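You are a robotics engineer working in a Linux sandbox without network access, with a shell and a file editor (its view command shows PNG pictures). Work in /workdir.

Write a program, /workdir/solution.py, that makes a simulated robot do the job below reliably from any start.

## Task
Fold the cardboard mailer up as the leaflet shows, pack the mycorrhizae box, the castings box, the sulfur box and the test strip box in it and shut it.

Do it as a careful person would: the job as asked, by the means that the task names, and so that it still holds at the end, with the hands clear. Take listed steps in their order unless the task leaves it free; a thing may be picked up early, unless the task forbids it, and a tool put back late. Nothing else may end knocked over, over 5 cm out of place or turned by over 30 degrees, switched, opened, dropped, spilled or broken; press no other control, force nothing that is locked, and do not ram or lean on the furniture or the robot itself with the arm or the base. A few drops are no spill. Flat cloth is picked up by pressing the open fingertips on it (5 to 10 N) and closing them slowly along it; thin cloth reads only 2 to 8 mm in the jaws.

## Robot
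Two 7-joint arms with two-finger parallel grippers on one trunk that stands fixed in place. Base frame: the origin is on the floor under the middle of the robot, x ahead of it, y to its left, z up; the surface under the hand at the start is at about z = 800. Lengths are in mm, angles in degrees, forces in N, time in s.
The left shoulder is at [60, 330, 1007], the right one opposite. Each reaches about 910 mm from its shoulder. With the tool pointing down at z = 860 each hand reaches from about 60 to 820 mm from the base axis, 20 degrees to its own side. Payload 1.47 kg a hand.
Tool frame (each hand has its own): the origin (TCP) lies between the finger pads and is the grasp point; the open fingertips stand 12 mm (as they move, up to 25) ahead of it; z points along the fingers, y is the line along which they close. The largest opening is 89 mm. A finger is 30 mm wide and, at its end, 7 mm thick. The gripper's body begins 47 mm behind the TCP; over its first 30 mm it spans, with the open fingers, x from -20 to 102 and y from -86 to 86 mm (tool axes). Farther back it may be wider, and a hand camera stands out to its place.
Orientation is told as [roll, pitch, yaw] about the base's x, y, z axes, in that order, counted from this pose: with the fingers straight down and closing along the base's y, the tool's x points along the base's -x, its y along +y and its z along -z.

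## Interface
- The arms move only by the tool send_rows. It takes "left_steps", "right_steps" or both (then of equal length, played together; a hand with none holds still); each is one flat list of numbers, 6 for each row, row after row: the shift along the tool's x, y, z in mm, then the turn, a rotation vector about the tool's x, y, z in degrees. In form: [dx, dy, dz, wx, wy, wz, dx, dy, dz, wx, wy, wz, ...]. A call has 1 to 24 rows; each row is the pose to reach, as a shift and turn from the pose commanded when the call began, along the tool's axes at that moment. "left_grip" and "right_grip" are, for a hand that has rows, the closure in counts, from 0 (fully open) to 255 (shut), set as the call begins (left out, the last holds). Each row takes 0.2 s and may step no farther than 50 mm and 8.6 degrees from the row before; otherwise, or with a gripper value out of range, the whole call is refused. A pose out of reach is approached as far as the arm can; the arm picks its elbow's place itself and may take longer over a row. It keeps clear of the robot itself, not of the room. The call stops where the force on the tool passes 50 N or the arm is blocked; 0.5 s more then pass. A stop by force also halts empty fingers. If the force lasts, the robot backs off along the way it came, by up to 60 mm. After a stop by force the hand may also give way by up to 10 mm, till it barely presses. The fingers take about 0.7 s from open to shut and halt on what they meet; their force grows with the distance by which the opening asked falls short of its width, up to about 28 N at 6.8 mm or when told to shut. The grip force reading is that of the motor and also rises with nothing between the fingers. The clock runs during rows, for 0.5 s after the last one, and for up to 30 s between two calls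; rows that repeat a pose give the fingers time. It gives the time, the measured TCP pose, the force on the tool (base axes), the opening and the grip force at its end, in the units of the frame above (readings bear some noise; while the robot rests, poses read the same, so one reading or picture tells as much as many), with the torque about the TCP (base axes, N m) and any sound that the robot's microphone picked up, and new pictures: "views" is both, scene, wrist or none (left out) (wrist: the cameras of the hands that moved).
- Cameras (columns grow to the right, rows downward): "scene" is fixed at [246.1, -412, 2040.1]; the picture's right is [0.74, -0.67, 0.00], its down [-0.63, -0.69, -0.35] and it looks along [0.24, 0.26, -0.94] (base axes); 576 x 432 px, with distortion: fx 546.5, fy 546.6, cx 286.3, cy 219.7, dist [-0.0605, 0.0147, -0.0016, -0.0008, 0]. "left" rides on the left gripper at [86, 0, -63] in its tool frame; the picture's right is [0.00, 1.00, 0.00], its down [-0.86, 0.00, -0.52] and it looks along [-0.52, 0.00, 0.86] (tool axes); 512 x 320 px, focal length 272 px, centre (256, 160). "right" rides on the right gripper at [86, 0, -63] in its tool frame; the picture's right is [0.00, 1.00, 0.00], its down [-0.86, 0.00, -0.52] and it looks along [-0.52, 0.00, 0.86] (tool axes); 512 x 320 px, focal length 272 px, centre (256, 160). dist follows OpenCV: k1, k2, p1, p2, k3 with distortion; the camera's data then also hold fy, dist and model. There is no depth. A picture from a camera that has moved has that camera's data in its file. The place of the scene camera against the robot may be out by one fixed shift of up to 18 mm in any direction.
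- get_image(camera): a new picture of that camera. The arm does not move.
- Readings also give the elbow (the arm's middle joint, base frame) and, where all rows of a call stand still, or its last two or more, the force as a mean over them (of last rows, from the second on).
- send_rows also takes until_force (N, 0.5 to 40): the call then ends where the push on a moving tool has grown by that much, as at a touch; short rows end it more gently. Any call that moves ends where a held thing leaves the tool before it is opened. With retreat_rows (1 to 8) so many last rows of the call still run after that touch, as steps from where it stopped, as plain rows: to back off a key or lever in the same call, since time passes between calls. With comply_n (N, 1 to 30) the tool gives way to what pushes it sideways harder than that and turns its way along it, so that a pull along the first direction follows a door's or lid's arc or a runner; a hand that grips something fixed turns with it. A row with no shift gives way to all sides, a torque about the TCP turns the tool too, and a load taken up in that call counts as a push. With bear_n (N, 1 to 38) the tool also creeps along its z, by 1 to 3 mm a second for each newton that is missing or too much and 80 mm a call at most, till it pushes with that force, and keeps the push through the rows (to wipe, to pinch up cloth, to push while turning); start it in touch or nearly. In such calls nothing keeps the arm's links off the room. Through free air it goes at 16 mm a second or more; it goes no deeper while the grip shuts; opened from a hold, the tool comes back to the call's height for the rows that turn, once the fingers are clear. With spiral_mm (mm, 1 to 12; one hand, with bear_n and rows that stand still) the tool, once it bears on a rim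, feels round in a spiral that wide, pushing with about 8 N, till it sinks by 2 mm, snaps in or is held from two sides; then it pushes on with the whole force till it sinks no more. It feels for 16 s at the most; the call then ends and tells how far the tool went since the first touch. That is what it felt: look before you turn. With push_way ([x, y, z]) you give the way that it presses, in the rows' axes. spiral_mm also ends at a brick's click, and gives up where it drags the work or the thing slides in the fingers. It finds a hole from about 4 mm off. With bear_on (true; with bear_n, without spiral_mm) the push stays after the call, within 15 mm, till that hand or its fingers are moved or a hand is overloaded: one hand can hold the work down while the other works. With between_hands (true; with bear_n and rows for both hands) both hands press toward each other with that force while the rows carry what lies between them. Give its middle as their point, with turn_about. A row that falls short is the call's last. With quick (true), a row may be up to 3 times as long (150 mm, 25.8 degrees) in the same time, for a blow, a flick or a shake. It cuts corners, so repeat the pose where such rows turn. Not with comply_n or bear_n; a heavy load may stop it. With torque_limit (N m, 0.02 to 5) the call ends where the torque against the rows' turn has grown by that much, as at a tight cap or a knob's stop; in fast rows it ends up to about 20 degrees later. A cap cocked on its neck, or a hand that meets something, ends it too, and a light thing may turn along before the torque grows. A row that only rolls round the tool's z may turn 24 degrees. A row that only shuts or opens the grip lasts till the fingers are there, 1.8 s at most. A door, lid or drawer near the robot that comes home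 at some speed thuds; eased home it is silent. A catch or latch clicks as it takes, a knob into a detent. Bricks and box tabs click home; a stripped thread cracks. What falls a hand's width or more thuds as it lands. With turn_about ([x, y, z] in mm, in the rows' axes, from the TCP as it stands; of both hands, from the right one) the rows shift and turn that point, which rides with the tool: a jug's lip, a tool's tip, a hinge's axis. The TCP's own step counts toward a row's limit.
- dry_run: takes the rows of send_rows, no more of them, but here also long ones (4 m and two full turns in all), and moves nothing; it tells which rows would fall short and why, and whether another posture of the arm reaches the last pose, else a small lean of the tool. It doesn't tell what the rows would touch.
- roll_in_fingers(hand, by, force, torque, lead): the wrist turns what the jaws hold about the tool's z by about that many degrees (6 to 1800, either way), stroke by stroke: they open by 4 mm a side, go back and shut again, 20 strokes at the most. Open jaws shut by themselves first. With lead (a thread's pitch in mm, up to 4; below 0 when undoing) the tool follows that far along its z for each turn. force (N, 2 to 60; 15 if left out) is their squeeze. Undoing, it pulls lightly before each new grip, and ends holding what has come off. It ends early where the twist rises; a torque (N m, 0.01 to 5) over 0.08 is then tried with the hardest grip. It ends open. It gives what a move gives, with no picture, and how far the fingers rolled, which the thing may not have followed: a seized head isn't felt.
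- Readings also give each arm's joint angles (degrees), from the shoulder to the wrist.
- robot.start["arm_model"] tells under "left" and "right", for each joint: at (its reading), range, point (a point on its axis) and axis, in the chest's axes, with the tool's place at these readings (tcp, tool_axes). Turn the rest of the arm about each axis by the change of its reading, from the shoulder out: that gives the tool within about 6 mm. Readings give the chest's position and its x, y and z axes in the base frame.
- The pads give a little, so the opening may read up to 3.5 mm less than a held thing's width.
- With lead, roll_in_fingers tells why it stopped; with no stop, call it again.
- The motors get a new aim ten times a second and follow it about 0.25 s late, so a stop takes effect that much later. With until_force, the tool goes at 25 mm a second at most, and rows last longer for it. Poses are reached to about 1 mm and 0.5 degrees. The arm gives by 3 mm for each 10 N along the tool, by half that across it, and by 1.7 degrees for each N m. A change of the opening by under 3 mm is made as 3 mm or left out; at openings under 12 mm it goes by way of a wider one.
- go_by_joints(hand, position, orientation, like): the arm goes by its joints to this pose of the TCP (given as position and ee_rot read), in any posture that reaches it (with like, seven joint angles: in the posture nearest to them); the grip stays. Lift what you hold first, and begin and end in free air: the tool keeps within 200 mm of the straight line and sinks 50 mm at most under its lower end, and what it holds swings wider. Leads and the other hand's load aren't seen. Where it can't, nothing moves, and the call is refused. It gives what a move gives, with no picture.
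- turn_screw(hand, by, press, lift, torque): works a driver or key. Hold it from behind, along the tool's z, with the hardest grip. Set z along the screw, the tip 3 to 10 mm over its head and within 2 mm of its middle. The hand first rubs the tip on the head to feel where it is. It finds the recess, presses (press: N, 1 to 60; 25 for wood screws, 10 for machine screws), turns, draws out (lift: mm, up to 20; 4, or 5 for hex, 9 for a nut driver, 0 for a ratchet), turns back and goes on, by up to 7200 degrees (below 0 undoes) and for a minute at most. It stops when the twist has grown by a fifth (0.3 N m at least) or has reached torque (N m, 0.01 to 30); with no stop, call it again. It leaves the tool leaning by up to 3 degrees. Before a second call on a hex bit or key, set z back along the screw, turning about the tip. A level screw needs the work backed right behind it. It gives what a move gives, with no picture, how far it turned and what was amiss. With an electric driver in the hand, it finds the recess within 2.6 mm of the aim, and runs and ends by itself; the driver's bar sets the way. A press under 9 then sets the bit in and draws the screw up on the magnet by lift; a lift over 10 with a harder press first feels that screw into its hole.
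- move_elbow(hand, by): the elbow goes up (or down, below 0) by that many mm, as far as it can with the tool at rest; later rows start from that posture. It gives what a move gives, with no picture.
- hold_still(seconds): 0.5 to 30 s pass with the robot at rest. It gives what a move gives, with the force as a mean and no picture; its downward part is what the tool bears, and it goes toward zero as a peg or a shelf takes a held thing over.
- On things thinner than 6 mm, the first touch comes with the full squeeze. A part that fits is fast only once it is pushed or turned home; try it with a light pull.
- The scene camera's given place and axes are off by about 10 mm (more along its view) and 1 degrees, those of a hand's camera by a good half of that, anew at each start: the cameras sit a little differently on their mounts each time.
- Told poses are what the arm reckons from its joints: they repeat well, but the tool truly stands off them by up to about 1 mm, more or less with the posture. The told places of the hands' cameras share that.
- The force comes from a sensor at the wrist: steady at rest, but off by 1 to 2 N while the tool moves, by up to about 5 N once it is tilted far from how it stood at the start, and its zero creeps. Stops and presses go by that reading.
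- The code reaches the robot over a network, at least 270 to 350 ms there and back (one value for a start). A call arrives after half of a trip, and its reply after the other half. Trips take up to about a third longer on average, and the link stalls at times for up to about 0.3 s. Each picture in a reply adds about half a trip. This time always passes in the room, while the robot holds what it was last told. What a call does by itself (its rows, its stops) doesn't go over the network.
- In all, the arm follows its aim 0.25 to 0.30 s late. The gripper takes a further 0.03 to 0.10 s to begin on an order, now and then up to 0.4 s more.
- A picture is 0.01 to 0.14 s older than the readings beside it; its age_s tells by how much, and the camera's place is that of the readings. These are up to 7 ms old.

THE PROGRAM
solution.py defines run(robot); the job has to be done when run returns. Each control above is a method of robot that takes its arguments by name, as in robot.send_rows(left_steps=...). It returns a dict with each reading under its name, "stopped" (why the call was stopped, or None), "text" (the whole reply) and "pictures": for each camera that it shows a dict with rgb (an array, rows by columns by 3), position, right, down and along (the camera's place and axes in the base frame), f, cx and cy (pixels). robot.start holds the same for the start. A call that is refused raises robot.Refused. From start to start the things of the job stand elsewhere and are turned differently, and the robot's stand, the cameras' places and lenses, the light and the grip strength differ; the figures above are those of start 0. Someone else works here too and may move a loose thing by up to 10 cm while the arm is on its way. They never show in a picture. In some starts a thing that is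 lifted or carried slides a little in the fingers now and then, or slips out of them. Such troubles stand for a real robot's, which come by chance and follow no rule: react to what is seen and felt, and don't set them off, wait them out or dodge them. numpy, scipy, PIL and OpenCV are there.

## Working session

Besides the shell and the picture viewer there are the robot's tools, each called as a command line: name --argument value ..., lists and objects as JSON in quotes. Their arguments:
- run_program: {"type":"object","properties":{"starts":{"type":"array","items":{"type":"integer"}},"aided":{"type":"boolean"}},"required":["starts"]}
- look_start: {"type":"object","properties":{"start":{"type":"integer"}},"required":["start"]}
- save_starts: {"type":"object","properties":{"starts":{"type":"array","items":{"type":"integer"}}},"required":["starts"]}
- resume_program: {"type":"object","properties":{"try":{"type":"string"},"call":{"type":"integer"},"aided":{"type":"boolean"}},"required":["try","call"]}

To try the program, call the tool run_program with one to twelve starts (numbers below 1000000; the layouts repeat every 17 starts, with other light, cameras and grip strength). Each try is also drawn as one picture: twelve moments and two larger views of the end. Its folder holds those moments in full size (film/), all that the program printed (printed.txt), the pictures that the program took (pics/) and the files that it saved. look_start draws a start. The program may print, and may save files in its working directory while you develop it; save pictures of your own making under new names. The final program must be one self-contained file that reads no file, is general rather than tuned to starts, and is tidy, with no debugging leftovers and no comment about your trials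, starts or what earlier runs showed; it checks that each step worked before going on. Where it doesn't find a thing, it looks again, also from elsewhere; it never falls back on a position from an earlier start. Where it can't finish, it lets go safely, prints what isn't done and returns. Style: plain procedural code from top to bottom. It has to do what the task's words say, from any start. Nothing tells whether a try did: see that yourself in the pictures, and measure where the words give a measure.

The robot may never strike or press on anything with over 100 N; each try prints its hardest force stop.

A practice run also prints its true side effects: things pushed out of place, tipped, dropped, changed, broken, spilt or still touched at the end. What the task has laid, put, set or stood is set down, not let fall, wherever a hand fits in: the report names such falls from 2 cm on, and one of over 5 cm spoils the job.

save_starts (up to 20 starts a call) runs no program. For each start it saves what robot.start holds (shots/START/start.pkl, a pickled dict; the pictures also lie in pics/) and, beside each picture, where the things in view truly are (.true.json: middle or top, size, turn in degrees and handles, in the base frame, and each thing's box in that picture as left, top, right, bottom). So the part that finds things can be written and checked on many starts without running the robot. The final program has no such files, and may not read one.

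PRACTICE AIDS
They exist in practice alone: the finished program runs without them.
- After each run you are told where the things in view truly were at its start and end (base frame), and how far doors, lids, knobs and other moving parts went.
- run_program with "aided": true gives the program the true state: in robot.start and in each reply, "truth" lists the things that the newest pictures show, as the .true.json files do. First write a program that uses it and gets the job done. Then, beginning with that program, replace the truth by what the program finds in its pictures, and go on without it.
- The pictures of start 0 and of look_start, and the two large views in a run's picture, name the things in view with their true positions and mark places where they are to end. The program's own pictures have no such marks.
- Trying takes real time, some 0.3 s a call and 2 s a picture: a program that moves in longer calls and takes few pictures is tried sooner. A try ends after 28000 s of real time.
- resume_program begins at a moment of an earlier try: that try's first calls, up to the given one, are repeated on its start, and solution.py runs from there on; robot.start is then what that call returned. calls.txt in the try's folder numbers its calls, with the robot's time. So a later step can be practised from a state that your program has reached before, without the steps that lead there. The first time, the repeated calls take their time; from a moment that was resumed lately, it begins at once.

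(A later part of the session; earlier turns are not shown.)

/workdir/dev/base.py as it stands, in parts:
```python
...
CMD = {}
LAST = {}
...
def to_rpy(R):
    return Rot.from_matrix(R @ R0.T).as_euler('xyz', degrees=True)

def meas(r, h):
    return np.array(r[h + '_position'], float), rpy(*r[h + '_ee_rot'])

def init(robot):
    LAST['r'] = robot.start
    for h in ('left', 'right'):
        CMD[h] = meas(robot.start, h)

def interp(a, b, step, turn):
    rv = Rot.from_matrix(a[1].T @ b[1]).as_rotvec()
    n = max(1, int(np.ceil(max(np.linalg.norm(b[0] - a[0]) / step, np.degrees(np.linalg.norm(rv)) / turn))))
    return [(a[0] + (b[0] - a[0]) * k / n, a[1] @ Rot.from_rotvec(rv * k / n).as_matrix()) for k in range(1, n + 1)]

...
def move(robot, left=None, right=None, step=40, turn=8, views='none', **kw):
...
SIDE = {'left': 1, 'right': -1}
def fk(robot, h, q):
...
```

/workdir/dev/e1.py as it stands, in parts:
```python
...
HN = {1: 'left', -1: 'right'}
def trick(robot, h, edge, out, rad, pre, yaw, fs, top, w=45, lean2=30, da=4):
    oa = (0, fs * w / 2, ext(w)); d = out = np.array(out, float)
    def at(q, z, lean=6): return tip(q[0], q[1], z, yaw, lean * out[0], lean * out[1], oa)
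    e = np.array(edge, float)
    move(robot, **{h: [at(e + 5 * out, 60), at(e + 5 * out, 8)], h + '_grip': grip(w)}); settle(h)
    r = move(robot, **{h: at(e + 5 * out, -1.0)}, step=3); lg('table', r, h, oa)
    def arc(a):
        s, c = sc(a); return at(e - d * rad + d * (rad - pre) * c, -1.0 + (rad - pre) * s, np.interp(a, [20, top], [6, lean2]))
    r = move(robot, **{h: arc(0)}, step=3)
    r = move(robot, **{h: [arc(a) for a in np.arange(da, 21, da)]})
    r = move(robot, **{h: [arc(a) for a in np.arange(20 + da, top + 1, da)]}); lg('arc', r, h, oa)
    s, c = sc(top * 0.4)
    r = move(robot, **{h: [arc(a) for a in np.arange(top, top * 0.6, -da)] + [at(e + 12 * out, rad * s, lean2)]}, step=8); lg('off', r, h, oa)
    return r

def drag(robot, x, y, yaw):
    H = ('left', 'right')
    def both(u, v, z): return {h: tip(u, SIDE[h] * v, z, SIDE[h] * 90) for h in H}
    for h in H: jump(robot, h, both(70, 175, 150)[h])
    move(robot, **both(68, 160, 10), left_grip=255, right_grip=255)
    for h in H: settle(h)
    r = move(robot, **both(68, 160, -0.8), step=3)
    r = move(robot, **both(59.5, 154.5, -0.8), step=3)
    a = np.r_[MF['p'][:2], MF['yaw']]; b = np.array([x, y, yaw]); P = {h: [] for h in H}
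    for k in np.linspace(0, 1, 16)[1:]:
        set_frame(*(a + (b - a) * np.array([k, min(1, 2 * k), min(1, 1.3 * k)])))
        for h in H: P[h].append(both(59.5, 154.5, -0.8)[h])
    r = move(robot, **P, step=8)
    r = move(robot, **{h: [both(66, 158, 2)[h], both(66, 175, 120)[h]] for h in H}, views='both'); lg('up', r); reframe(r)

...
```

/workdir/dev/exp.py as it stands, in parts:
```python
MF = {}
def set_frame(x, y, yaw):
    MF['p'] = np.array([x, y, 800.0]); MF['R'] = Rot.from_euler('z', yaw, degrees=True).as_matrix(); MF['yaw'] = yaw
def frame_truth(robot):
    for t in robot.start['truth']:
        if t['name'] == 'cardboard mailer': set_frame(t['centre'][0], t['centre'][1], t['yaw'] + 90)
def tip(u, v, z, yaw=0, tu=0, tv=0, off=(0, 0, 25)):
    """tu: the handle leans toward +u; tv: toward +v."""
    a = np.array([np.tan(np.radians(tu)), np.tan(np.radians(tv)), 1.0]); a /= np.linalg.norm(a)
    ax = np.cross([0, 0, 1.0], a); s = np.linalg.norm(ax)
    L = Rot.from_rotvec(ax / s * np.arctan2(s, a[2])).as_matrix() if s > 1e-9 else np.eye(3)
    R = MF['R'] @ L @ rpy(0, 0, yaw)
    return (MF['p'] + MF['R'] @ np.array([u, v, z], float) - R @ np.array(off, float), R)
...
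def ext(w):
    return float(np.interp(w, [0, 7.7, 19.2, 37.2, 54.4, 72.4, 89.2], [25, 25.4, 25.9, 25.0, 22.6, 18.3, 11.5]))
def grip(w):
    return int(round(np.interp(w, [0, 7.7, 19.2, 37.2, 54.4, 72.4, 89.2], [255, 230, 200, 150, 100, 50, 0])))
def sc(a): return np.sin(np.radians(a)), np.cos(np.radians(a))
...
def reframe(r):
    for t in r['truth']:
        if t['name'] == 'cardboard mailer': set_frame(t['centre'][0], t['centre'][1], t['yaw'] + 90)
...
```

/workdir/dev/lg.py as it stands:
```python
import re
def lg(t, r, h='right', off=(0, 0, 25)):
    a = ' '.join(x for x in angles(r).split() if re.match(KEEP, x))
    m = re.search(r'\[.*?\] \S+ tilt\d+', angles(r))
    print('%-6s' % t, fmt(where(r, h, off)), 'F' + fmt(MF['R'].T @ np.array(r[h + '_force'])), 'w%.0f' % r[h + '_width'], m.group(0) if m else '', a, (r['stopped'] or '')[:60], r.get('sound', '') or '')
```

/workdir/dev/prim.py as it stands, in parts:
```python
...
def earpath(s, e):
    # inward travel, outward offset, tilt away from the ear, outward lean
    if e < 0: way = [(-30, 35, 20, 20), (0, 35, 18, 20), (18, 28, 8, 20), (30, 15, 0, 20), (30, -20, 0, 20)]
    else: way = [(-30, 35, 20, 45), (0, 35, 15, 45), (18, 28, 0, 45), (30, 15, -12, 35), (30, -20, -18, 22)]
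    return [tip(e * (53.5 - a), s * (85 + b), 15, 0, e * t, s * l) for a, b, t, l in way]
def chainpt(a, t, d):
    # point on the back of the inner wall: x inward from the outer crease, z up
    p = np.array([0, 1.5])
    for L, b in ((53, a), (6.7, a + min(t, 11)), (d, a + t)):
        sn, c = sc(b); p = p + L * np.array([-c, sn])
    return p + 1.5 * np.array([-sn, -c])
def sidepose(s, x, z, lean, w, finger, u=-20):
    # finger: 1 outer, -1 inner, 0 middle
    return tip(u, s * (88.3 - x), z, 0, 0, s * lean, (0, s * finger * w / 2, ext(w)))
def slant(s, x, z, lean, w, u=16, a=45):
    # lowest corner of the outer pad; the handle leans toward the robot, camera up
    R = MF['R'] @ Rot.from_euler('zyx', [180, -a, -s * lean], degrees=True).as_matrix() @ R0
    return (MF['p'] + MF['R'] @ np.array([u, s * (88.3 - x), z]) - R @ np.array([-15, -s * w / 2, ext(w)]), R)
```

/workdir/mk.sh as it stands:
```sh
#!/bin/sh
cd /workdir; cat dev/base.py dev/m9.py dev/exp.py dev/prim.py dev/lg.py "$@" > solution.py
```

```bash
cd /workdir; cat > dev/f1.py <<'E'
KEEP = '.*='
HN = {1: 'left', -1: 'right'}
UP = np.array([0, 0, 1.0])
def keep(k):
    global KEEP
    KEEP = k
def go(robot, s, way, w=None, tag=None, off=(0, 0, 25), **kw):
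    h = HN[s]
    if w is not None: kw[h + '_grip'] = grip(w)
    r = move(robot, **{h: way}, **kw)
    if tag: lg(tag, r, h, off)
    return r
def sink(s, pose, d):
    n = np.array([60, s * 330.0, 0]) - pose[0]; n[2] = 0
    return (pose[0] + d * (0.42 * n / np.linalg.norm(n) - UP), pose[1])
def shifted(pose, u, v, z):
    return (pose[0] + MF['R'] @ [u, v, z], pose[1])
def hold(robot, s, u, v, yaw, tu, tv, w, z=15):
    o = (0, 0, ext(w)); P = lambda z: tip(u, v, z, yaw, tu, tv, o)
    go(robot, s, P(z), w, step=25)
    low = 3 + w / 2 * abs(np.sin(np.radians(tv if yaw % 180 == 0 else tu))) + 15 * abs(np.sin(np.radians(tu if yaw % 180 == 0 else tv)))
    return go(robot, s, [P(low), sink(s, P(low), 15)], step=5, tag='hold', off=o)
def lift(robot, s, d=120):
    p, R = meas(LAST['r'], HN[s])
    go(robot, s, [(p, R), (p - R[:, 2] * 15, R), (p - R[:, 2] * d, R)], step=30)
def ik(robot, h, pose, out=110, slanted=False):
    s = SIDE[h]; now = np.array(LAST['r'][h + '_joint angles'])
    az = np.degrees(np.arctan2(330 - s * pose[0][1], pose[0][0] - 60))
    roll = np.clip((az + s * to_rpy(pose[1])[2] + 25) % 360 - 195, -170, 170)
    lim = np.array([[-165, -110, -165, 3, -165, -90, -168], [165, 112, 165, 175, 165, 172, 168]], float)
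    best = []
    for shoulder in ([az - 70, 30, 70], [az + 60, -25, -60]):
        q0 = np.r_[shoulder, [135, -105, 40, 110] if slanted else [115, -20, 75, roll]]
        def res(q):
            p, R, J = fk(robot, h, q)
            n = np.cross([0, 0, s], J[4] - J[0]); n /= np.linalg.norm(n)
            return np.r_[p - pose[0], 200 * cv2.Rodrigues(R.T @ pose[1])[0].ravel(), 0.03 * ((J[3] - J[0]) @ n - out), 0.003 * (q - q0)]
        f = least_squares(res, np.clip(q0, lim[0] + 1, lim[1] - 1), bounds=lim)
        best.append((100 * np.linalg.norm(f.fun[:6]) + np.abs(f.x - now)[:3].sum() + 4 * max(0, np.abs(f.x[[0, 2]]).max() - 125), list(f.x)))
    return min(best)[1]
def jump(robot, s, pose, out=110, slanted=False):
    h = HN[s]; q = ik(robot, h, pose, out, slanted); was = LAST['r'][h + '_joint angles']
    r = robot.go_by_joints(hand=h, position=[float(x) for x in pose[0]], orientation=[float(x) for x in to_rpy(pose[1])], like=[float(x) for x in q])
    print('   jump', h, np.round(was).astype(int), np.round(r[h + '_joint angles']).astype(int), np.round(q).astype(int) if np.abs(np.array(q) - r[h + '_joint angles']).max() > 10 else '')
    LAST['r'] = r; CMD[h] = meas(r, h)
    return r
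def lidpose(a, s=1):
    sn, c = sc(a); rad = np.interp(a, [20, 60], [120, 110])
    lean = np.interp(a, [12, 35], [50, 65]); v = np.interp(a, [12, 20, 40, 60, 90, 115], [108, 104, 88, 88, 68, 55])
    gap = 1.5 + 9 * sn + (118 - v) / np.tan(np.radians(lean)) * max(c, 0) * np.interp(a, [60, 90], [1, 0])
    p, R = tip(51.5 + rad * c + gap * sn, s * v, max(1.5 + rad * sn - gap * c, 26), s * 90, 0, s * lean, (15, 0, 25))
    Q = Rot.from_rotvec([0, 0, -s * np.radians(np.interp(a, [55, 90, 135], [0, 38, 32]))]).as_matrix()
    t = p + R @ [15, 0, 25]
    return t + Q @ (p - t), Q @ R
def drag(robot, x, y, yaw):
    H = ('left', 'right')
    def both(u, v, z): return {h: tip(u, SIDE[h] * v, z, SIDE[h] * 90) for h in H}
    for h in H: jump(robot, SIDE[h], both(70, 175, 170)[h])
    move(robot, **both(68, 160, 10), left_grip=255, right_grip=255)
    r = move(robot, **both(68, 160, -0.8), step=3)
    r = move(robot, **both(59.5, 154.5, -0.8), step=3)
    a = np.r_[MF['p'][:2], MF['yaw']]; b = np.array([x, y, yaw]); P = {h: [] for h in H}
    for k in np.linspace(0, 1, 16)[1:]:
        set_frame(*(a + (b - a) * np.array([k, min(1, 2 * k), min(1, 1.3 * k)])))
        for h in H: P[h].append(both(59.5, 154.5, -0.8)[h])
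    r = move(robot, **P, step=8)
    r = move(robot, **{h: [both(66, 158, 2)[h], both(66, 175, 120)[h]] for h in H}, views='scene'); lg('up', r); reframe(r)
def front(robot, s):
    keep('B=|F=|LID|llw|rlw')
    jump(robot, s, tip(-125, s * 220, 170, s * 90)); jump(robot, -s, tip(78, -s * 10, 110, -s * 180, 12, 0))
    hold(robot, -s, 78, -s * 10, -s * 180, 12, 0, 72)
    trick(robot, HN[s], (-104.8, s * 30), (-1, 0), 156, 7, s * 90, s, 62, da=2, lean2=32)
    def push(a, rr=40, gap=8.5):
        sn, c = sc(a)
        return tip(-52 - rr * c - gap * sn, s * 30, 1.5 + rr * sn - gap * c, s * 90, -np.interp(a, [30, 90, 140], [40, 40, 30]))
    go(robot, s, [tip(-115, s * 30, 16, s * 90, -35), push(30)], 0, 'under', step=8)
    lift(robot, -s, 80)
    go(robot, -s, tip(10, 0, 70, -s * 180, 18, 0))
    hold(robot, -s, 10, 0, -s * 180, 18, 0, 72, z=45)
    go(robot, s, [push(b) for b in range(30, 151, 10)], None, 'push')
    robot.hold_still(seconds=10)
    r = go(robot, s, [push(b) for b in range(140, 69, -10)] + [tip(-110, s * 30, 55, s * 90, -40), tip(-100, s * 180, 130, s * 90)], None, 'rel', views='both'); reframe(r)
    lift(robot, -s, 130)
    jump(robot, -s, tip(0, -s * 230, 170, -s * 90))
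def back(robot):
    jump(robot, -1, tip(-15, 0, 130, 0, -15, 0))
    hold(robot, -1, -15, 0, 0, -15, 0, 72, z=20)
    p = lidpose(10)
    go(robot, 1, [tip(60, 200, 130, 90, 0, 50), shifted(p, 0, 40, 50), shifted(p, 0, 25, 0), p], 0, 'under', step=20)
    go(robot, 1, [lidpose(a) for a in range(15, 106, 5)], None, 'arc')
    go(robot, 1, [lidpose(a) for a in range(100, 39, -5)], None, 'rel')
    lift(robot, -1, 130)
    jump(robot, -1, tip(0, -160, 130, -270, 0, -20))
    hold(robot, -1, 0, -160, -270, 0, -20, 72)
    go(robot, 1, [lidpose(a) for a in range(45, 101, 5)], None, 'arc')
    go(robot, 1, [lidpose(a) for a in (105, 110, 115, 120, 125, 130, 135, 139)], None, 'arc', views='both')
    robot.hold_still(seconds=10)
    r = go(robot, 1, [lidpose(a) for a in range(135, 54, -5)] + [shifted(lidpose(55), 0, 70, 30)], None, 'rel', views='both'); reframe(r)
    lift(robot, -1, 150)
def middle(robot, s):
    jump(robot, s, tip(-12, s * 45, 170, 0, -5, s * 20))
    return hold(robot, s, -12, s * 45, 0, 0, s * 20, 0, z=20)
def ears(robot, s):
    keep('B=|F=|%sfe|%sbe|%slw' % ((HN[s][0],) * 3))
    jump(robot, s, tip(60, s * 200, 120, 0, 0, s * 30))
    for e in (1, -1):
        P = earpath(s, e)
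        go(robot, s, [shifted(P[0], 0, s * 40, 90), shifted(P[0], e * 10, s * 10, 15), P[0]], 0, step=25)
        go(robot, s, P[1:], None, 'ear', step=5, turn=5)
        robot.hold_still(seconds=5)
        go(robot, s, [P[3], P[2], shifted(P[2], 0, s * 40, 90)], None, 'rel', step=15, views='both' if e < 0 else 'none')
def midpt(a, b, d):
    p = np.array([0, 1.5])
    for L, t in ((53, a), (6.7, a + 8), (d, b)):
        sn, c = sc(t); p = p + L * np.array([-c, sn])
    return p
def side(robot, s):
    keep('B=|F=|LID|%s(ow|wt|iw|fe|be|lw)' % HN[s][0])
    w = 45; oa = (0, s * w / 2, ext(w)); U = -26
    def at(v, z, lean=6): return tip(U, s * v, z, 0, 0, s * lean, oa)
    def arc(a):
        sn, c = sc(a); return at(144.5 + 46 * c, -1 + 46 * sn, np.interp(a, [20, 70], [6, 30]))
    go(robot, s, [at(203.5, 110), at(203.5, 8)], w)
    go(robot, s, [at(203.5, -1.0), arc(0)], None, 'edge', oa, step=3)
    go(robot, s, [arc(a) for a in range(5, 61, 5)], None, 'arc', oa)
    def G(a, b, w=0, f=0): return sidepose(s, *midpt(a, b, 26), 90 - b, w, f, np.interp(a, [0, 30], [U, -20]))
    go(robot, s, [arc(50), at(186, 38, 28), at(204, 26, 30), at(204, 10, 30), at(180, 12, 30), G(0, 60, 45, 1)], None, 'deep', oa, step=8)
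    go(robot, s, [G(0, 60, 20, 1)] + [G(0, 60)] * 4, 0, 'grip')
    go(robot, s, [G(a, 60 + a * 0.9) for a in range(5, 36, 5)], None, 'lift')
    w = 28; oa = (0, s * w / 2, ext(w))
    S = lambda a, t=62: sidepose(s, *chainpt(a, t, 28), np.interp(a, [35, 75], [0, 35]), w, 1, np.interp(a, [35, 60], [-20, -10]))
    go(robot, s, [S(35, 56)] + [S(a) for a in (40, 50, 60)], w, 'sweep', oa)
    go(robot, s, [S(a) for a in (70, 80, 90, 95)], None, 'sweep', oa)
    robot.hold_still(seconds=5)
    go(robot, s, [sidepose(s, *chainpt(a, 55, 32), 35, w, 1, -10) for a in (80, 65)] + [sidepose(s, -50, 110, 35, w, 1, -10), sidepose(s, -105, 115, 38, 40, -1, -10)], None, 'rel', oa, views='both')
def pinch(robot, s):
    keep('B=|F=|%sfe|%sbe' % ((HN[s][0],) * 2))
    def P(v, z, w=0): return tip(1.5, s * v, z, 0, -10, 0, (0, 0, ext(w)))
    go(robot, s, [P(88, 110, 45), P(88, 80, 45)], 45)
    for n in range(2):
        go(robot, s, P(88 - 3 * n, 10, 45), None, 'over', step=15)
        go(robot, s, [P(85, 10)] * 3, 14)
        go(robot, s, [P(85, 21)] * 2)
        go(robot, s, [P(85, 21)] * 3, 0, 'shut')
        for d in (6, 11, 16):
            go(robot, s, sink(s, P(85, 21), d), None, 'down', step=3)
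        if n == 0:
            go(robot, s, P(85, 19), None, 'back', step=3)
            go(robot, s, [P(85, 19)] * 3, 14, 'open')
def press(robot, s):
    keep('B=|F=|%s(ow|wt|iw|fe|be|lw)' % HN[s][0])
    P = lambda x, z, l: sidepose(s, x, z, l, 0, 0, -10)
    go(robot, s, [P(-100, 110, 40)] + [P(-58 * sc(a)[1] - 6 * sc(a)[0], 1.5 + 58 * sc(a)[0] - 1 * sc(a)[1], 40) for a in range(40, 95, 5)], 0, 'sweep2', step=15)
    for x, z, l in ((8, 55, 40), (13, 51, 40), (9, 48, 20), (4, 45, 0)):
        go(robot, s, P(x, z, l), None, 'press', step=3, turn=5)
    robot.hold_still(seconds=4)
    go(robot, s, [P(2, 58, 0), P(-20, 75, 10), P(-40, 110, 20), tip(-50, s * 180, 160)], None, 'up', step=10, views='both')
def close(robot, s):
    w = 30; oa = (-15, -s * w / 2, ext(w)); om = (-15, 0, 25.5)
    P = lambda x, z, l, w=30: slant(s, x, z, l, w)
    def A(a, r=47):
        sn, c = sc(a); return P(-r * c - 1.5 * sn, 1.5 + r * sn - 1.5 * c, 30)
    jump(robot, s, slant(s, -70, 150, 10, 30, -10), 140, True)
    go(robot, s, [P(-85, 90, 30), P(-52, 34, 30)], w, 'near', oa, step=15)
    go(robot, s, [A(a) for a in range(40, 91, 10)], None, 'sweep', oa, step=5)
    go(robot, s, [P(-1.5, 45, 0), P(-1.5, 18, 0)], None, 'roll', oa, step=3, turn=5)
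    go(robot, s, [P(-1.5, 17, 0, 22), P(-1.5, 16, 0, 14), P(-1.5, 16, 0, 12)], 12, 'narrow', om)
    for k in range(3):
        go(robot, s, P(-1.5, -1, 0, 10), None, 'palm', om, step=4)
        heard = go(robot, s, [P(-1.5, -1, 0, 10)] * 3, 0, 'shut', om)['heard']
        heard += go(robot, s, [P(-1.5, -1, 0, 10)] * 3, 15, 'relax', om)['heard']
        if 'click' in heard: break
    go(robot, s, [P(-1.5, 12, 0, 10)] * 3, 24)
    go(robot, s, [P(-1.5, 70, 0, 10), slant(s, -70, 150, 10, 30, -10)], None, 'up', views='both')
    jump(robot, s, tip(-50, s * 180, 160))
def clamp(robot, s):
    def P(z, w=0): return tip(-5, s * 85, z, 0, -8, 0, (0, 0, ext(w)))
    go(robot, s, [P(120, 30), P(25, 30)], 30, 'over', step=20)
    go(robot, s, [P(25)] * 4, 0, 'shut')
    go(robot, s, sink(s, P(25), 15), None, 'bear', step=4)
def let_go(robot, s):
    p = meas(LAST['r'], HN[s])
    go(robot, s, [p] * 2); go(robot, s, [p] * 3, 25)
    lift(robot, s, 110)
    return go(robot, s, tip(-50, s * 180, 160), None, 'free', views='both')
def fold(robot):
    T = {t['name']: t['centre'] for t in robot.start['truth']}
    ys = [T[n][1] for n in T if n.endswith(' box')]
    y = (min(v for v in ys if v > MF['p'][1]) + max(v for v in ys if v < MF['p'][1])) / 2
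    drag(robot, min(MF['p'][0] - 15, max(515, MF['p'][0] - 82)), y, 0); front(robot, -1 if y > 0 else 1); back(robot)
    middle(robot, -1); ears(robot, 1)
    lift(robot, -1, 150); jump(robot, -1, tip(0, -230, 170))
    middle(robot, 1); ears(robot, -1)
    side(robot, -1); reframe(LAST['r'])
    lift(robot, 1, 120); pinch(robot, 1); press(robot, -1); close(robot, -1)
    reframe(let_go(robot, 1)); clamp(robot, -1)
    side(robot, 1); press(robot, 1); close(robot, 1); reframe(let_go(robot, -1))
E
python3 - <<'E'
s=open('/workdir/dev/e1.py').read()
t=s[s.index('def trick'):s.index('def drag')]
open('/workdir/dev/f1.py','a').write(t)
E
cat > dev/t1.py <<'E'
def run(robot):
    init(robot); frame_truth(robot); fold(robot)
E
./mk.sh dev/f1.py dev/t1.py
cat > pl.sh <<'E'
#!/bin/sh
d=$(ls -d /workdir/runs/* | tail -${1:-1} | head -1); echo $d
sed -E 's/ tilt0//; s/\.[0-9]([,)])/\1/g; s/ +$//' $d/printed.txt | cut -c1-${2:-170}
E
chmod +x pl.sh
```

```text
(no output)
```

run_program --starts '[9]' --aided true

```text
start 9: the program crashed; ended at 0 s after 0 calls; force stops 0; side effects: none; picture: runs/057_start9/film.png
truly, at the start (base frame, mm): cardboard mailer middle [599.0, 67.0, 801.0], turned -100.0 degrees; mycorrhizae box middle [522.0, 305.0, 810.0], turned -31.0 degrees; cardboard mailer inside top [603.0, 66.0, 803.0], turned -100.0 degrees; castings box middle [617.0, 309.0, 810.0], turned -9.0 degrees; sulfur box middle [499.0, -262.0, 810.0], turned 16.0 degrees; test strip box middle [615.0, -255.0, 810.0], turned 11.0 degrees; cardboard mailer right front ear middle [505.0, -26.0, 801.0], turned to -0.0 degrees (shut 90.0, open 0.0); cardboard mailer right inner wall middle [569.0, -105.0, 801.0], turned to -0.0 degrees (shut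 90.0, open 0.0); cardboard mailer right wall top middle [574.0, -76.0, 801.0], turned to -0.0 degrees (shut 90.0, open 0.0); cardboard mailer right outer wall middle [579.0, -47.0, 801.0], turned to -0.0 degrees (shut 90.0, open 0.0); cardboard mailer front wall middle [522.0, 80.0, 801.0], turned to 0.0 degrees (shut 90.0, open 0.0); cardboard mailer right back ear middle [656.0, -52.0, 801.0], turned to 0.0 degrees (shut 90.0, open 0.0); cardboard mailer back wall middle [676.0, 53.0, 801.0], turned to -0.0 degrees (shut 90.0, open 0.0); cardboard mailer left front ear middle [542.0, 185.0, 801.0], turned to -0.0 degrees (shut 90.0, open 0.0); cardboard mailer right lid wing middle [735.0, -55.0, 801.0], turned to 0.0 degrees (shut 90.0, open 0.0); cardboard mailer lid middle [751.0, 40.0, 801.0], turned to -0.0 degrees (shut 90.0, open 0.0)
truly, at the end (base frame, mm): cardboard mailer middle [599.0, 67.0, 801.0], turned -100.0 degrees; mycorrhizae box middle [522.0, 305.0, 810.0], turned -31.0 degrees; cardboard mailer inside top [603.0, 66.0, 803.0], turned -100.0 degrees; castings box middle [617.0, 309.0, 810.0], turned -9.0 degrees; sulfur box middle [499.0, -262.0, 810.0], turned 16.0 degrees; test strip box middle [615.0, -255.0, 810.0], turned 11.0 degrees; cardboard mailer right front ear middle [505.0, -26.0, 801.0], turned to -0.0 degrees (shut 90.0, open 0.0); cardboard mailer right inner wall middle [569.0, -105.0, 801.0], turned to -0.0 degrees (shut 90.0, open 0.0); cardboard mailer right wall top middle [574.0, -76.0, 801.0], turned to -0.0 degrees (shut 90.0, open 0.0); cardboard mailer right outer wall middle [579.0, -47.0, 801.0], turned to -0.0 degrees (shut 90.0, open 0.0); cardboard mailer front wall middle [522.0, 80.0, 801.0], turned to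 0.0 degrees (shut 90.0, open 0.0); cardboard mailer right back ear middle [656.0, -52.0, 801.0], turned to 0.0 degrees (shut 90.0, open 0.0); cardboard mailer back wall middle [676.0, 53.0, 801.0], turned to -0.0 degrees (shut 90.0, open 0.0); cardboard mailer left front ear middle [542.0, 185.0, 801.0], turned to -0.0 degrees (shut 90.0, open 0.0); cardboard mailer right lid wing middle [735.0, -55.0, 801.0], turned to 0.0 degrees (shut 90.0, open 0.0); cardboard mailer lid middle [751.0, 40.0, 801.0], turned to -0.0 degrees (shut 90.0, open 0.0)
truly, parts that move: cardboard mailer right front ear turns from 90 (shut) to 0 (open) degrees: -0 at the start, -0 to -0 on the way, -0 at the end; cardboard mailer right inner wall turns from 90 (shut) to 0 (open) degrees: -0 at the start, -0 to -0 on the way, -0 at the end; cardboard mailer right wall top turns from 90 (shut) to 0 (open) degrees: -0 at the start, -0 to -0 on the way, -0 at the end; cardboard mailer right outer wall turns from 90 (shut) to 0 (open) degrees: -0 at the start, -0 to -0 on the way, -0 at the end; cardboard mailer front wall turns from 90 (shut) to 0 (open) degrees: 0 at the start, 0 to 0 on the way, 0 at the end; cardboard mailer right back ear turns from 90 (shut) to 0 (open) degrees: 0 at the start, 0 to 0 on the way, 0 at the end; cardboard mailer back wall turns from 90 (shut) to 0 (open) degrees: -0 at the start, -0 to -0 on the way, -0 at the end; cardboard mailer left front ear turns from 90 (shut) to 0 (open) degrees: -0 at the start, -0 to -0 on the way, -0 at the end
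Traceback (most recent call last):
  File "solution.py", line 406, in run
    init(robot); frame_truth(robot); fold(robot)
                                     ~~~~^^^^^^^
  File "solution.py", line 379, in fold
    T = {t['name']: t['centre'] for t in robot.start['truth']}
                    ~^^^^^^^^^^
KeyError: 'centre'
```

```bash
cd /workdir; ./pl.sh | head -90
```

```text
/workdir/runs/057_start9
Traceback (most recent call last):
  File "solution.py", line 406, in run
    init(robot); frame_truth(robot); fold(robot)
                                     ~~~~^^^^^^^
  File "solution.py", line 379, in fold
    T = {t['name']: t['centre'] for t in robot.start['truth']}
                    ~^^^^^^^^^^
KeyError: 'centre'
```

```bash
cd /workdir; sed -i "s/for t in robot.start\['truth'\]}/for t in robot.start['truth'] if 'centre' in t}/" dev/f1.py
cat >> dev/lg.py <<'E'

_LOG = open('log.txt', 'w')
def print(*a):
    _LOG.write(' '.join(str(x) for x in a) + '\n'); _LOG.flush()
E
sed -i 's/printed.txt/log.txt/' pl.sh; ./mk.sh dev/f1.py dev/t1.py
```

```text
(no output)
```

run_program --starts '[9]' --aided true

```text
start 9: the program ran to its end; ended at 482 s after 171 calls; force stops 0; side effects: none; picture: runs/058_start9/film.png
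truly, at the start (base frame, mm): cardboard mailer middle [599.0, 67.0, 801.0], turned -100.0 degrees; mycorrhizae box middle [522.0, 305.0, 810.0], turned -31.0 degrees; cardboard mailer inside top [603.0, 66.0, 803.0], turned -100.0 degrees; castings box middle [617.0, 309.0, 810.0], turned -9.0 degrees; sulfur box middle [499.0, -262.0, 810.0], turned 16.0 degrees; test strip box middle [615.0, -255.0, 810.0], turned 11.0 degrees; cardboard mailer right front ear middle [505.0, -26.0, 801.0], turned to -0.0 degrees (shut 90.0, open 0.0); cardboard mailer right inner wall middle [569.0, -105.0, 801.0], turned to -0.0 degrees (shut 90.0, open 0.0); cardboard mailer right wall top middle [574.0, -76.0, 801.0], turned to -0.0 degrees (shut 90.0, open 0.0); cardboard mailer right outer wall middle [579.0, -47.0, 801.0], turned to -0.0 degrees (shut 90.0, open 0.0); cardboard mailer front wall middle [522.0, 80.0, 801.0], turned to 0.0 degrees (shut 90.0, open 0.0); cardboard mailer right back ear middle [656.0, -52.0, 801.0], turned to 0.0 degrees (shut 90.0, open 0.0); cardboard mailer back wall middle [676.0, 53.0, 801.0], turned to -0.0 degrees (shut 90.0, open 0.0); cardboard mailer left front ear middle [542.0, 185.0, 801.0], turned to -0.0 degrees (shut 90.0, open 0.0); cardboard mailer right lid wing middle [735.0, -55.0, 801.0], turned to 0.0 degrees (shut 90.0, open 0.0); cardboard mailer lid middle [751.0, 40.0, 801.0], turned to -0.0 degrees (shut 90.0, open 0.0)
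truly, at the end (base frame, mm): cardboard mailer middle [511.0, 28.0, 801.0], turned -89.0 degrees; mycorrhizae box middle [522.0, 305.0, 810.0], turned -31.0 degrees; cardboard mailer inside top [515.0, 28.0, 803.0], turned -89.0 degrees; castings box middle [617.0, 309.0, 810.0], turned -9.0 degrees; sulfur box middle [499.0, -262.0, 810.0], turned 16.0 degrees; test strip box middle [615.0, -255.0, 810.0], turned 11.0 degrees; cardboard mailer left lid wing middle [560.0, 125.0, 905.0], turned to 1.3 degrees (shut 90.0, open 0.0); cardboard mailer right lid wing middle [564.0, -67.0, 905.0], turned to 0.1 degrees (shut 90.0, open 0.0); cardboard mailer left wall top middle [509.0, 113.0, 855.0], turned to 80.3 degrees (shut 90.0, open 0.0); cardboard mailer right wall top middle [512.0, -57.0, 855.0], turned to 86.5 degrees (shut 90.0, open 0.0); cardboard mailer right front ear middle [483.0, -58.0, 827.0], turned to 89.4 degrees (shut 90.0, open 0.0); cardboard mailer left outer wall middle [509.0, 116.0, 828.0], turned to 89.5 degrees (shut 90.0, open 0.0); cardboard mailer right outer wall middle [512.0, -61.0, 828.0], turned to 89.5 degrees (shut 90.0, open 0.0); cardboard mailer left inner wall middle [509.0, 109.0, 830.0], turned to 98.8 degrees (shut 90.0, open 0.0); cardboard mailer right inner wall middle [512.0, -53.0, 829.0], turned to 92.7 degrees (shut 90.0, open 0.0); cardboard mailer right back ear middle [542.0, -57.0, 827.0], turned to 89.4 degrees (shut 90.0, open 0.0)
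truly, parts that move: cardboard mailer right front ear turns from 90 (shut) to 0 (open) degrees: -0 at the start, -3.3 to 162.2 on the way, 89.4 at the end; cardboard mailer right inner wall turns from 90 (shut) to 0 (open) degrees: -0 at the start, -0 to 108.7 on the way, 92.7 at the end; cardboard mailer right wall top turns from 90 (shut) to 0 (open) degrees: -0 at the start, -0.3 to 93.2 on the way, 86.5 at the end; cardboard mailer right outer wall turns from 90 (shut) to 0 (open) degrees: -0 at the start, -0 to 94.4 on the way, 89.5 at the end; cardboard mailer front wall turns from 90 (shut) to 0 (open) degrees: 0 at the start, 0 to 136.1 on the way, 89.2 at the end; cardboard mailer right back ear turns from 90 (shut) to 0 (open) degrees: 0 at the start, -9.6 to 144 on the way, 89.4 at the end; cardboard mailer back wall turns from 90 (shut) to 0 (open) degrees: -0 at the start, -0 to 140.7 on the way, 89.2 at the end; cardboard mailer left front ear turns from 90 (shut) to 0 (open) degrees: -0 at the start, -3.3 to 147.2 on the way, 89.4 at the end
```

```bash
cd /workdir; ./pl.sh | head -130
```

```text
/workdir/runs/058_start9
   jump left [  64  -34  -25  118  -14   93 -138] [-24  67  94  55 -73 106 -66]
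   jump right [  46   -9  -17  114   -3   74 -150] [-21  50  74  70 -48  91 -36]
up     (66,-174,119) F(0,0,-0) w0 [519, 29, 802] 1
   jump right [-40  48  82  96 -48  80 -41] [ 68 -29 -39 133 -19  71 -52]
   jump left [-46  71 102  97 -69  99 -35] [ -8  69  86  57 -60 106  53]
hold   (78,10,4) F(5,-1,18) w73 [519, 29, 802] 1
table  (-109,-29,0) F(0,0,1) w45 [519, 29, 802] 1
arc    (-19,-29,130) F(-2,-0,2) w45 [545, 29, 847] 1 tilt60 B=60.1 F=5.3
off    (-116,-29,66) F(-0,0,-0) w45 [524, 29, 824] 1 tilt26 B=25.2 F=1.3
under  (-91,-29,14) F(-0,0,-0) w0 [524, 29, 824] 1 tilt25 B=24.9 F=1.3
hold   (8,0,7) F(0,1,24) w73 [518, 29, 803] 1 tilt2 B=24.1 F=36.7
push   (-23,-28,31) F(-5,-0,2) w0 [518, 29, 801] 1 B=23.9 F=135.6
rel    (-99,-179,130) F(-0,0,-0) w0 [518, 29, 801] 1 B=23.9 F=80.7
   jump left [ -8  68  88  59 -56 109  57] [ 97 -23 -78 115 -24  72 -62]
   jump right [ 96 -27 -63 130 -26  66 -44] [ -19   28   72  107  -45   61 -111]
hold   (-15,-0,5) F(3,0,20) w73 [521, 31, 801] 0 B=23.2 F=80.6
under  (171,118,15) F(0,0,0) w0 [521, 31, 801] 0 B=23.2 F=80.6
arc    (36,65,98) F(1,-0,-0) w0 [521, 31, 801] 0 B=101.8 F=80.6 LID=6.2 llw=1.4
rel    (150,93,49) F(-0,-0,0) w0 [521, 31, 801] 0 B=46.3 F=80.6 LID=1 llw=1.4
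   jump right [ -25   23   77  114  -41   56 -109] [-65  22  86 119  -4  52 111]
hold   (-1,-160,6) F(-1,1,24) w74 [521, 31, 802] 0 B=46.3 LID=1 llw=1.4
arc    (46,68,99) F(1,0,-0) w0 [521, 31, 809] 0 tilt4 LID=3.7 llw=1.6
arc    (-22,61,68) F(3,0,2) w0  B=138.7 LID=15.8 llw=1.5
rel    (128,164,99) F(-0,0,-0) w0 [521, 31, 802] 0 llw=1.5
   jump right [-80  22  96 122  -3  55 106] [ -50   27   89  114  -18   50 -135]
hold   (-11,-45,2) F(1,0,23) w0 [521, 31, 801] 0 B=82.6 F=80.6 LID=3 llw=1.5
   jump left [ 118  -78 -100   97  -11   55  -86] [ 112  -42 -100  110  -14   57 -166]
ear    (22,66,15) F(-0,0,0) w0 [521, 31, 801] 0 B=75.8 F=80.5 lbe=143.4 lfe=-1.1 llw=1.4
rel    (34,154,106) F(0,0,0) w0 [521, 31, 801] 0 B=75.4 F=80.5 lbe=83.8 llw=1.4
ear    (-24,65,16) F(0,0,0) w0 [521, 31, 801] 0 B=75.4 F=76.9 lbe=83.8 lfe=147.2
rel    (-36,153,106) F(0,-0,-0) w0 [520, 31, 801] 0 B=75.4 F=75.2 lfe=86.2
   jump right [ -58   30   90  118  -17   52 -142] [ -66   26   94  110  -28   74 -143]
   jump left [  90  -38  -75  137  -29   44 -145] [ 112  -25  -81  120  -13   50 -144]
hold   (-9,44,2) F(6,-1,21) w0 [519, 31, 801] 1 B=75.4 F=80.7 lbe=83.8 lfe=84.8 llw=1.4
   jump right [ -66   26   94  110  -28   74 -143] [ -57   34   73  111   -3   53 -168]
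ear    (24,-65,14) F(-0,-1,-0) w0 [519, 32, 801] 1 B=73.7 F=81.7 rbe=144 rfe=-1.1
rel    (35,-152,105) F(0,0,-0) w0 [519, 32, 801] 1 B=73.3 F=81.7 rbe=84.2
ear    (-22,-64,14) F(0,-0,0) w0 [519, 32, 801] 1 B=73.3 F=81.5 rbe=84.2 rfe=148.4
rel    (-35,-152,104) F(0,0,-0) w0 [519, 32, 801] 1 B=73.3 F=81.1 rfe=86.9
edge   (-25,-197,-0) F(-3,-13,6) w47 [519, 32, 801] 1 B=73.3 F=80.9 rfe=86.9
arc    (-25,-170,43) F(-3,-5,8) w46 [519, 32, 801] 1 B=73.3 F=80.9 rfe=86.9 riw=60.6 rwt=4.7
deep   (-25,-160,25) F(0,-0,-0) w44 [519, 32, 801] 1 B=73.3 F=80.9 rbe=84.2 rfe=86.9 riw=45.5 row=6.4 rwt=6.2
grip   (-25,-158,25) F(2,4,0) w3 [519, 32, 801] 1 B=73.3 F=80.9 rfe=86.9 riw=47.8 row=5.6 rwt=5.9
lift   (-23,-134,60) F(-6,-0,-1) w3 [520, 31, 801] 2 B=73.3 F=80.9 rbe=84.2 rfe=86.9 riw=45.9 row=38.7 rwt=6.8
sweep  (-9,-103,79) F(-0,-1,1) w28 [520, 31, 801] 2 B=73.3 F=80.9 rfe=86.9 riw=53.6 row=58.4 rwt=9.3
sweep  (-9,-57,73) F(0,-1,1) w28 [520, 31, 801] 2 B=73.3 F=80.8 rbe=92.4 rfe=94.6 riw=58.8 row=91.1 rwt=12.2
rel    (-10,-219,93) F(0,0,-0) w28 [520, 31, 801] 2 B=73.3 F=80.8 LID=2.7 riw=29.6
over   (1,86,10) F(0,-0,0) w45 [520, 31, 801] 2 B=73.3 F=80.8 lbe=83.8 lfe=81
shut   (1,84,21) F(0,0,-0) w3 [519, 29, 802] 2 B=73.3 F=80 lbe=89 lfe=88.8
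down   (1,83,20) F(0,-0,9) w3 [519, 29, 802] 2 B=73.3 F=80 lbe=89.3 lfe=89
down   (1,83,20) F(0,-0,16) w3 [519, 29, 802] 2 B=73.4 F=80.4 lbe=90.2 lfe=90
down   (1,83,16) F(2,-0,17) w3 [519, 29, 802] 2 B=78.1 F=85.4 lbe=89.4 lfe=89.3
back   (1,84,19) F(0,-0,-0) w3 [518, 29, 804] 2 tilt1 B=78.2 F=85.4 lbe=89.2 lfe=89.2
open   (1,84,19) F(0,0,0) w14 [519, 30, 801] 2 B=77.9 F=81 lbe=83.9 lfe=86.3
over   (1,83,8) F(0,0,-0) w14 [519, 30, 801] 2 B=77.9 F=81 lbe=83.9 lfe=86.3
shut   (1,84,20) F(0,-0,-0) w3 [519, 29, 802] 2 B=77.9 F=80.7 lbe=89.2 lfe=89.1
down   (1,83,20) F(0,-0,8) w3 [519, 29, 802] 2 B=77.9 F=80.8 lbe=89.5 lfe=89.4
down   (1,83,20) F(-1,0,17) w3 [519, 29, 802] 2 B=78 F=81.2 lbe=90.2 lfe=90.1
down   (1,83,17) F(1,0,19) w3 [519, 29, 802] 2 B=81.3 F=84.7 lbe=89.3 lfe=89.3
sweep2 (-9,-94,59) F(0,-1,-0) w0 [519, 29, 802] 2 rbe=89.4 rfe=89.4 riw=29.5 row=89.5 rwt=1.3
press  (-8,-86,57) F(-3,-13,7) w0 [519, 30, 801] 2 rbe=126.8 rfe=148.8 riw=29.5 row=93.8 rwt=18.6
press  (-7,-82,56) F(-5,-16,13) w0 [519, 31, 801] 2 rbe=135.7 rfe=162.2 riw=29.5 row=94.4 rwt=46.4
press  (-7,-81,55) F(-2,-9,15) w0 [519, 31, 801] 2 rbe=132.1 rfe=154.4 riw=29.5 row=94 rwt=66.6
press  (-7,-82,55) F(-3,-3,18) w0 [519, 31, 801] 2 rbe=127.4 rfe=144.4 riw=19.8 row=93.5 rwt=76.4
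up     (-50,-179,160) F(0,-0,-0) w0 [519, 31, 802] 2 B=83.6 F=85.8 riw=24.6
   jump right [ -77   16  106  118  -17   68 -145] [ -58  -25   70  126 -128  -22  160]
near   (17,-142,35) F(-1,-1,3) w30 [519, 31, 801] 2 rbe=84.2 rfe=92.4 riw=35.5 row=51.8 rwt=66.9
sweep  (16,-90,48) F(0,-0,-0) w30 [519, 31, 802] 2 rbe=89.2 rfe=92.4 riw=31.6 row=88.6 rwt=48.2
roll   (16,-90,18) F(-0,0,1) w30 [519, 31, 801] 2 rbe=89.4 rfe=92.4 riw=55.9 row=89.7 rwt=93.2
narrow (16,-82,18) F(1,1,3) w16 [519, 31, 801] 2 rbe=89.3 rfe=90.4 riw=94.1 row=89.2 rwt=76.1
palm   (18,-83,8) F(-2,-0,18) w15 [519, 31, 801] 2 rbe=89.3 rfe=89.4 riw=99.4 row=89.2 rwt=73.3
shut   (18,-85,8) F(-2,-2,18) w10 [519, 31, 801] 2 rbe=89.5 rfe=89.5 riw=108.7 row=89.9 rwt=71.4
relax  (19,-85,8) F(0,-0,-0) w16 [518, 31, 802] 2 rbe=89.4 rfe=89.4 riw=103.5 row=89.6 rwt=75.4
palm   (19,-85,8) F(0,-0,-0) w16 [518, 31, 802] 2 rbe=89.4 rfe=89.4 riw=103.4 row=89.6 rwt=75.5
shut   (18,-85,8) F(-0,-0,0) w10 [518, 31, 802] 2 rbe=89.5 rfe=89.5 riw=104.2 row=90 rwt=76.2
relax  (19,-85,8) F(-0,1,0) w15 [518, 31, 801] 2 rbe=89.4 rfe=89.4 riw=101.3 row=89.5 rwt=77.7
palm   (19,-85,8) F(0,0,-0) w15 [518, 31, 802] 2 rbe=89.4 rfe=89.4 riw=101.3 row=89.6 rwt=77.7
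shut   (18,-86,8) F(0,-0,0) w10 [518, 31, 802] 2 rbe=89.5 rfe=89.5 riw=102.2 row=90 rwt=78.2
relax  (18,-86,8) F(0,0,-0) w15 [518, 31, 802] 2 rbe=89.4 rfe=89.4 riw=100.9 row=89.6 rwt=78.1
up     (1,-146,163) F(0,-0,-0) w23 [518, 31, 802] 2 B=85.6 F=87.8
   jump right [-10 -17  32 149 -36   0  62] [ 109  -23  -76  117  -24   70 -140]
free   (-49,178,160) F(-0,-0,-0) w25 [517, 30, 801] 1 rbe=89.4 riw=100.9 row=89.6 rwt=78.1
over   (-5,-85,25) F(0,-0,0) w29 [517, 30, 801] 1 B=85.9 F=88 rbe=89.4 riw=100.9 row=89.6 rwt=78.1
shut   (-5,-85,25) F(0,-0,0) w10 [518, 30, 802] 1 B=85.9 F=88 rbe=89.4 riw=101.5 row=89.7 rwt=78.9
bear   (-5,-85,25) F(2,-1,25) w10 [518, 30, 802] 1 B=85.9 F=88 rbe=89.4 riw=101.2 row=89.7 rwt=79.2
   NOTE heard: click
edge   (-25,198,-0) F(-3,12,3) w47 [518, 30, 802] 1 F=88 lfe=86.3 low=0.6
arc    (-24,169,43) F(-1,3,5) w46 [518, 30, 802] 1 F=88 lfe=86.2 liw=65.3 lwt=5.3
deep   (-25,160,26) F(-0,0,-0) w45 [518, 30, 802] 1 lbe=83.8 lfe=86.2 liw=45.7 low=6.3 lwt=6.1
grip   (-25,158,26) F(0,-3,0) w3 [518, 30, 802] 1 F=88.2 lfe=86.2 liw=46.9 low=5.5 lwt=6.9
lift   (-21,136,62) F(-3,1,0) w3 [519, 31, 804] 0 tilt1 lfe=86.2 liw=46.5 llw=1.4 low=35.7 lwt=8.1
sweep  (-9,103,79) F(-0,0,0) w28 [519, 30, 802] 0 lfe=86.3 liw=49 llw=1.4 low=61.8 lwt=7.9
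sweep  (-9,56,73) F(-0,1,1) w28 [518, 30, 802] 1 lfe=90 liw=58.6 llw=1.4 low=90.5 lwt=12.6
rel    (-8,218,94) F(-0,-0,0) w28 [518, 30, 802] 1 B=88.3 F=88.3 LID=1.4 liw=30.3 lwt=1.4
sweep2 (-10,93,59) F(-0,0,0) w0 [517, 30, 802] 1 lbe=89.3 lfe=89.3 liw=30.3 llw=1.4 low=88.6 lwt=1.4
press  (-8,86,58) F(-3,12,7) w0 [518, 29, 801] 0 lbe=100.7 lfe=100.4 liw=30.3 llw=1.4 low=90.9 lwt=29.3
press  (-7,82,57) F(-5,17,13) w0 [518, 28, 801] 0 lbe=111.5 lfe=111.2 liw=30.3 llw=1.4 low=91.3 lwt=51.1
press  (-7,82,56) F(-3,10,15) w0 [518, 28, 801] 0 lbe=110.8 lfe=110.6 liw=30.3 llw=1.4 low=91.2 lwt=69.8
press  (-7,82,54) F(-1,3,16) w0 [518, 28, 801] 0 lbe=98.5 lfe=98.6 liw=29.9 llw=1.4 low=90.8 lwt=90.8
up     (-49,179,161) F(-0,-0,-0) w0 [517, 28, 802] 1 B=88.6 F=88.5 liw=29.9 llw=1.4
   jump left [  92  -28  -66  123  -27   71 -140] [ 69 -31 -50 149 -86  26  91]
near   (16,141,35) F(-0,1,2) w30 [516, 28, 801] 1 lbe=85 lfe=86.2 liw=31.6 llw=1.4 low=50.1 lwt=70.2
sweep  (16,90,48) F(0,0,-0) w30 [516, 27, 802] 1 lbe=89 lfe=89 liw=30.1 llw=1.4 low=85.8 lwt=53.3
roll   (16,89,18) F(-0,-1,1) w30 [515, 27, 801] 1 lbe=89.3 lfe=89.3 liw=53.6 llw=1.4 low=88.6 lwt=98.1
narrow (16,80,18) F(2,-5,3) w16 [515, 28, 801] 1 lbe=89.4 lfe=89.4 liw=93.8 llw=1.4 low=89 lwt=76.5
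palm   (18,80,10) F(-1,-2,20) w16 [515, 28, 801] 1 lbe=89.5 lfe=89.5 liw=98.5 llw=1.4 low=89.7 lwt=73.3
shut   (18,83,9) F(-2,2,21) w9 [515, 28, 801] 1 lbe=89.5 lfe=89.5 liw=109.1 llw=1.4 low=90 lwt=71
relax  (18,82,9) F(0,-0,-0) w15 [514, 28, 802] 1 lbe=89.4 lfe=89.4 liw=102.1 llw=1.4 low=89.6 lwt=76.9
palm   (18,82,9) F(0,-0,-0) w15 [514, 28, 802] 1 lbe=89.4 lfe=89.4 liw=101.7 llw=1.4 low=89.6 lwt=77.4
shut   (18,83,9) F(-0,2,0) w10 [513, 28, 802] 1 lbe=89.5 lfe=89.5 liw=101.5 llw=1.3 low=90 lwt=79
relax  (18,82,9) F(0,-0,-0) w15 [513, 28, 802] 1 lbe=89.4 lfe=89.4 liw=99.8 llw=1.3 low=89.5 lwt=79.3
palm   (18,82,9) F(0,-0,-0) w15 [512, 29, 802] 1 lbe=89.4 lfe=89.4 liw=99.7 llw=1.3 low=89.5 lwt=79.4
   NOTE heard: click
shut   (18,84,9) F(-0,2,0) w10 [512, 28, 802] 1 lbe=89.6 lfe=89.6 liw=100.2 llw=1.3 low=90.1 lwt=80.3
relax  (18,83,9) F(0,-0,-0) w15 [512, 29, 802] 1 lbe=89.4 lfe=89.4 liw=98.8 llw=1.3 low=89.5 lwt=80.3
up     (-0,145,163) F(0,-0,-0) w23 [512, 29, 802] 1 B=89.1 F=89.1 llw=1.3
   jump left [ 83 -44 -59 149 -93  41  92] [  87  -23  -62  124  -22   70 -144]
free   (-50,-180,160) F(-0,-0,-0) w24 [511, 28, 801] 1 liw=98.8 llw=1.3 low=89.5 lwt=80.3
```

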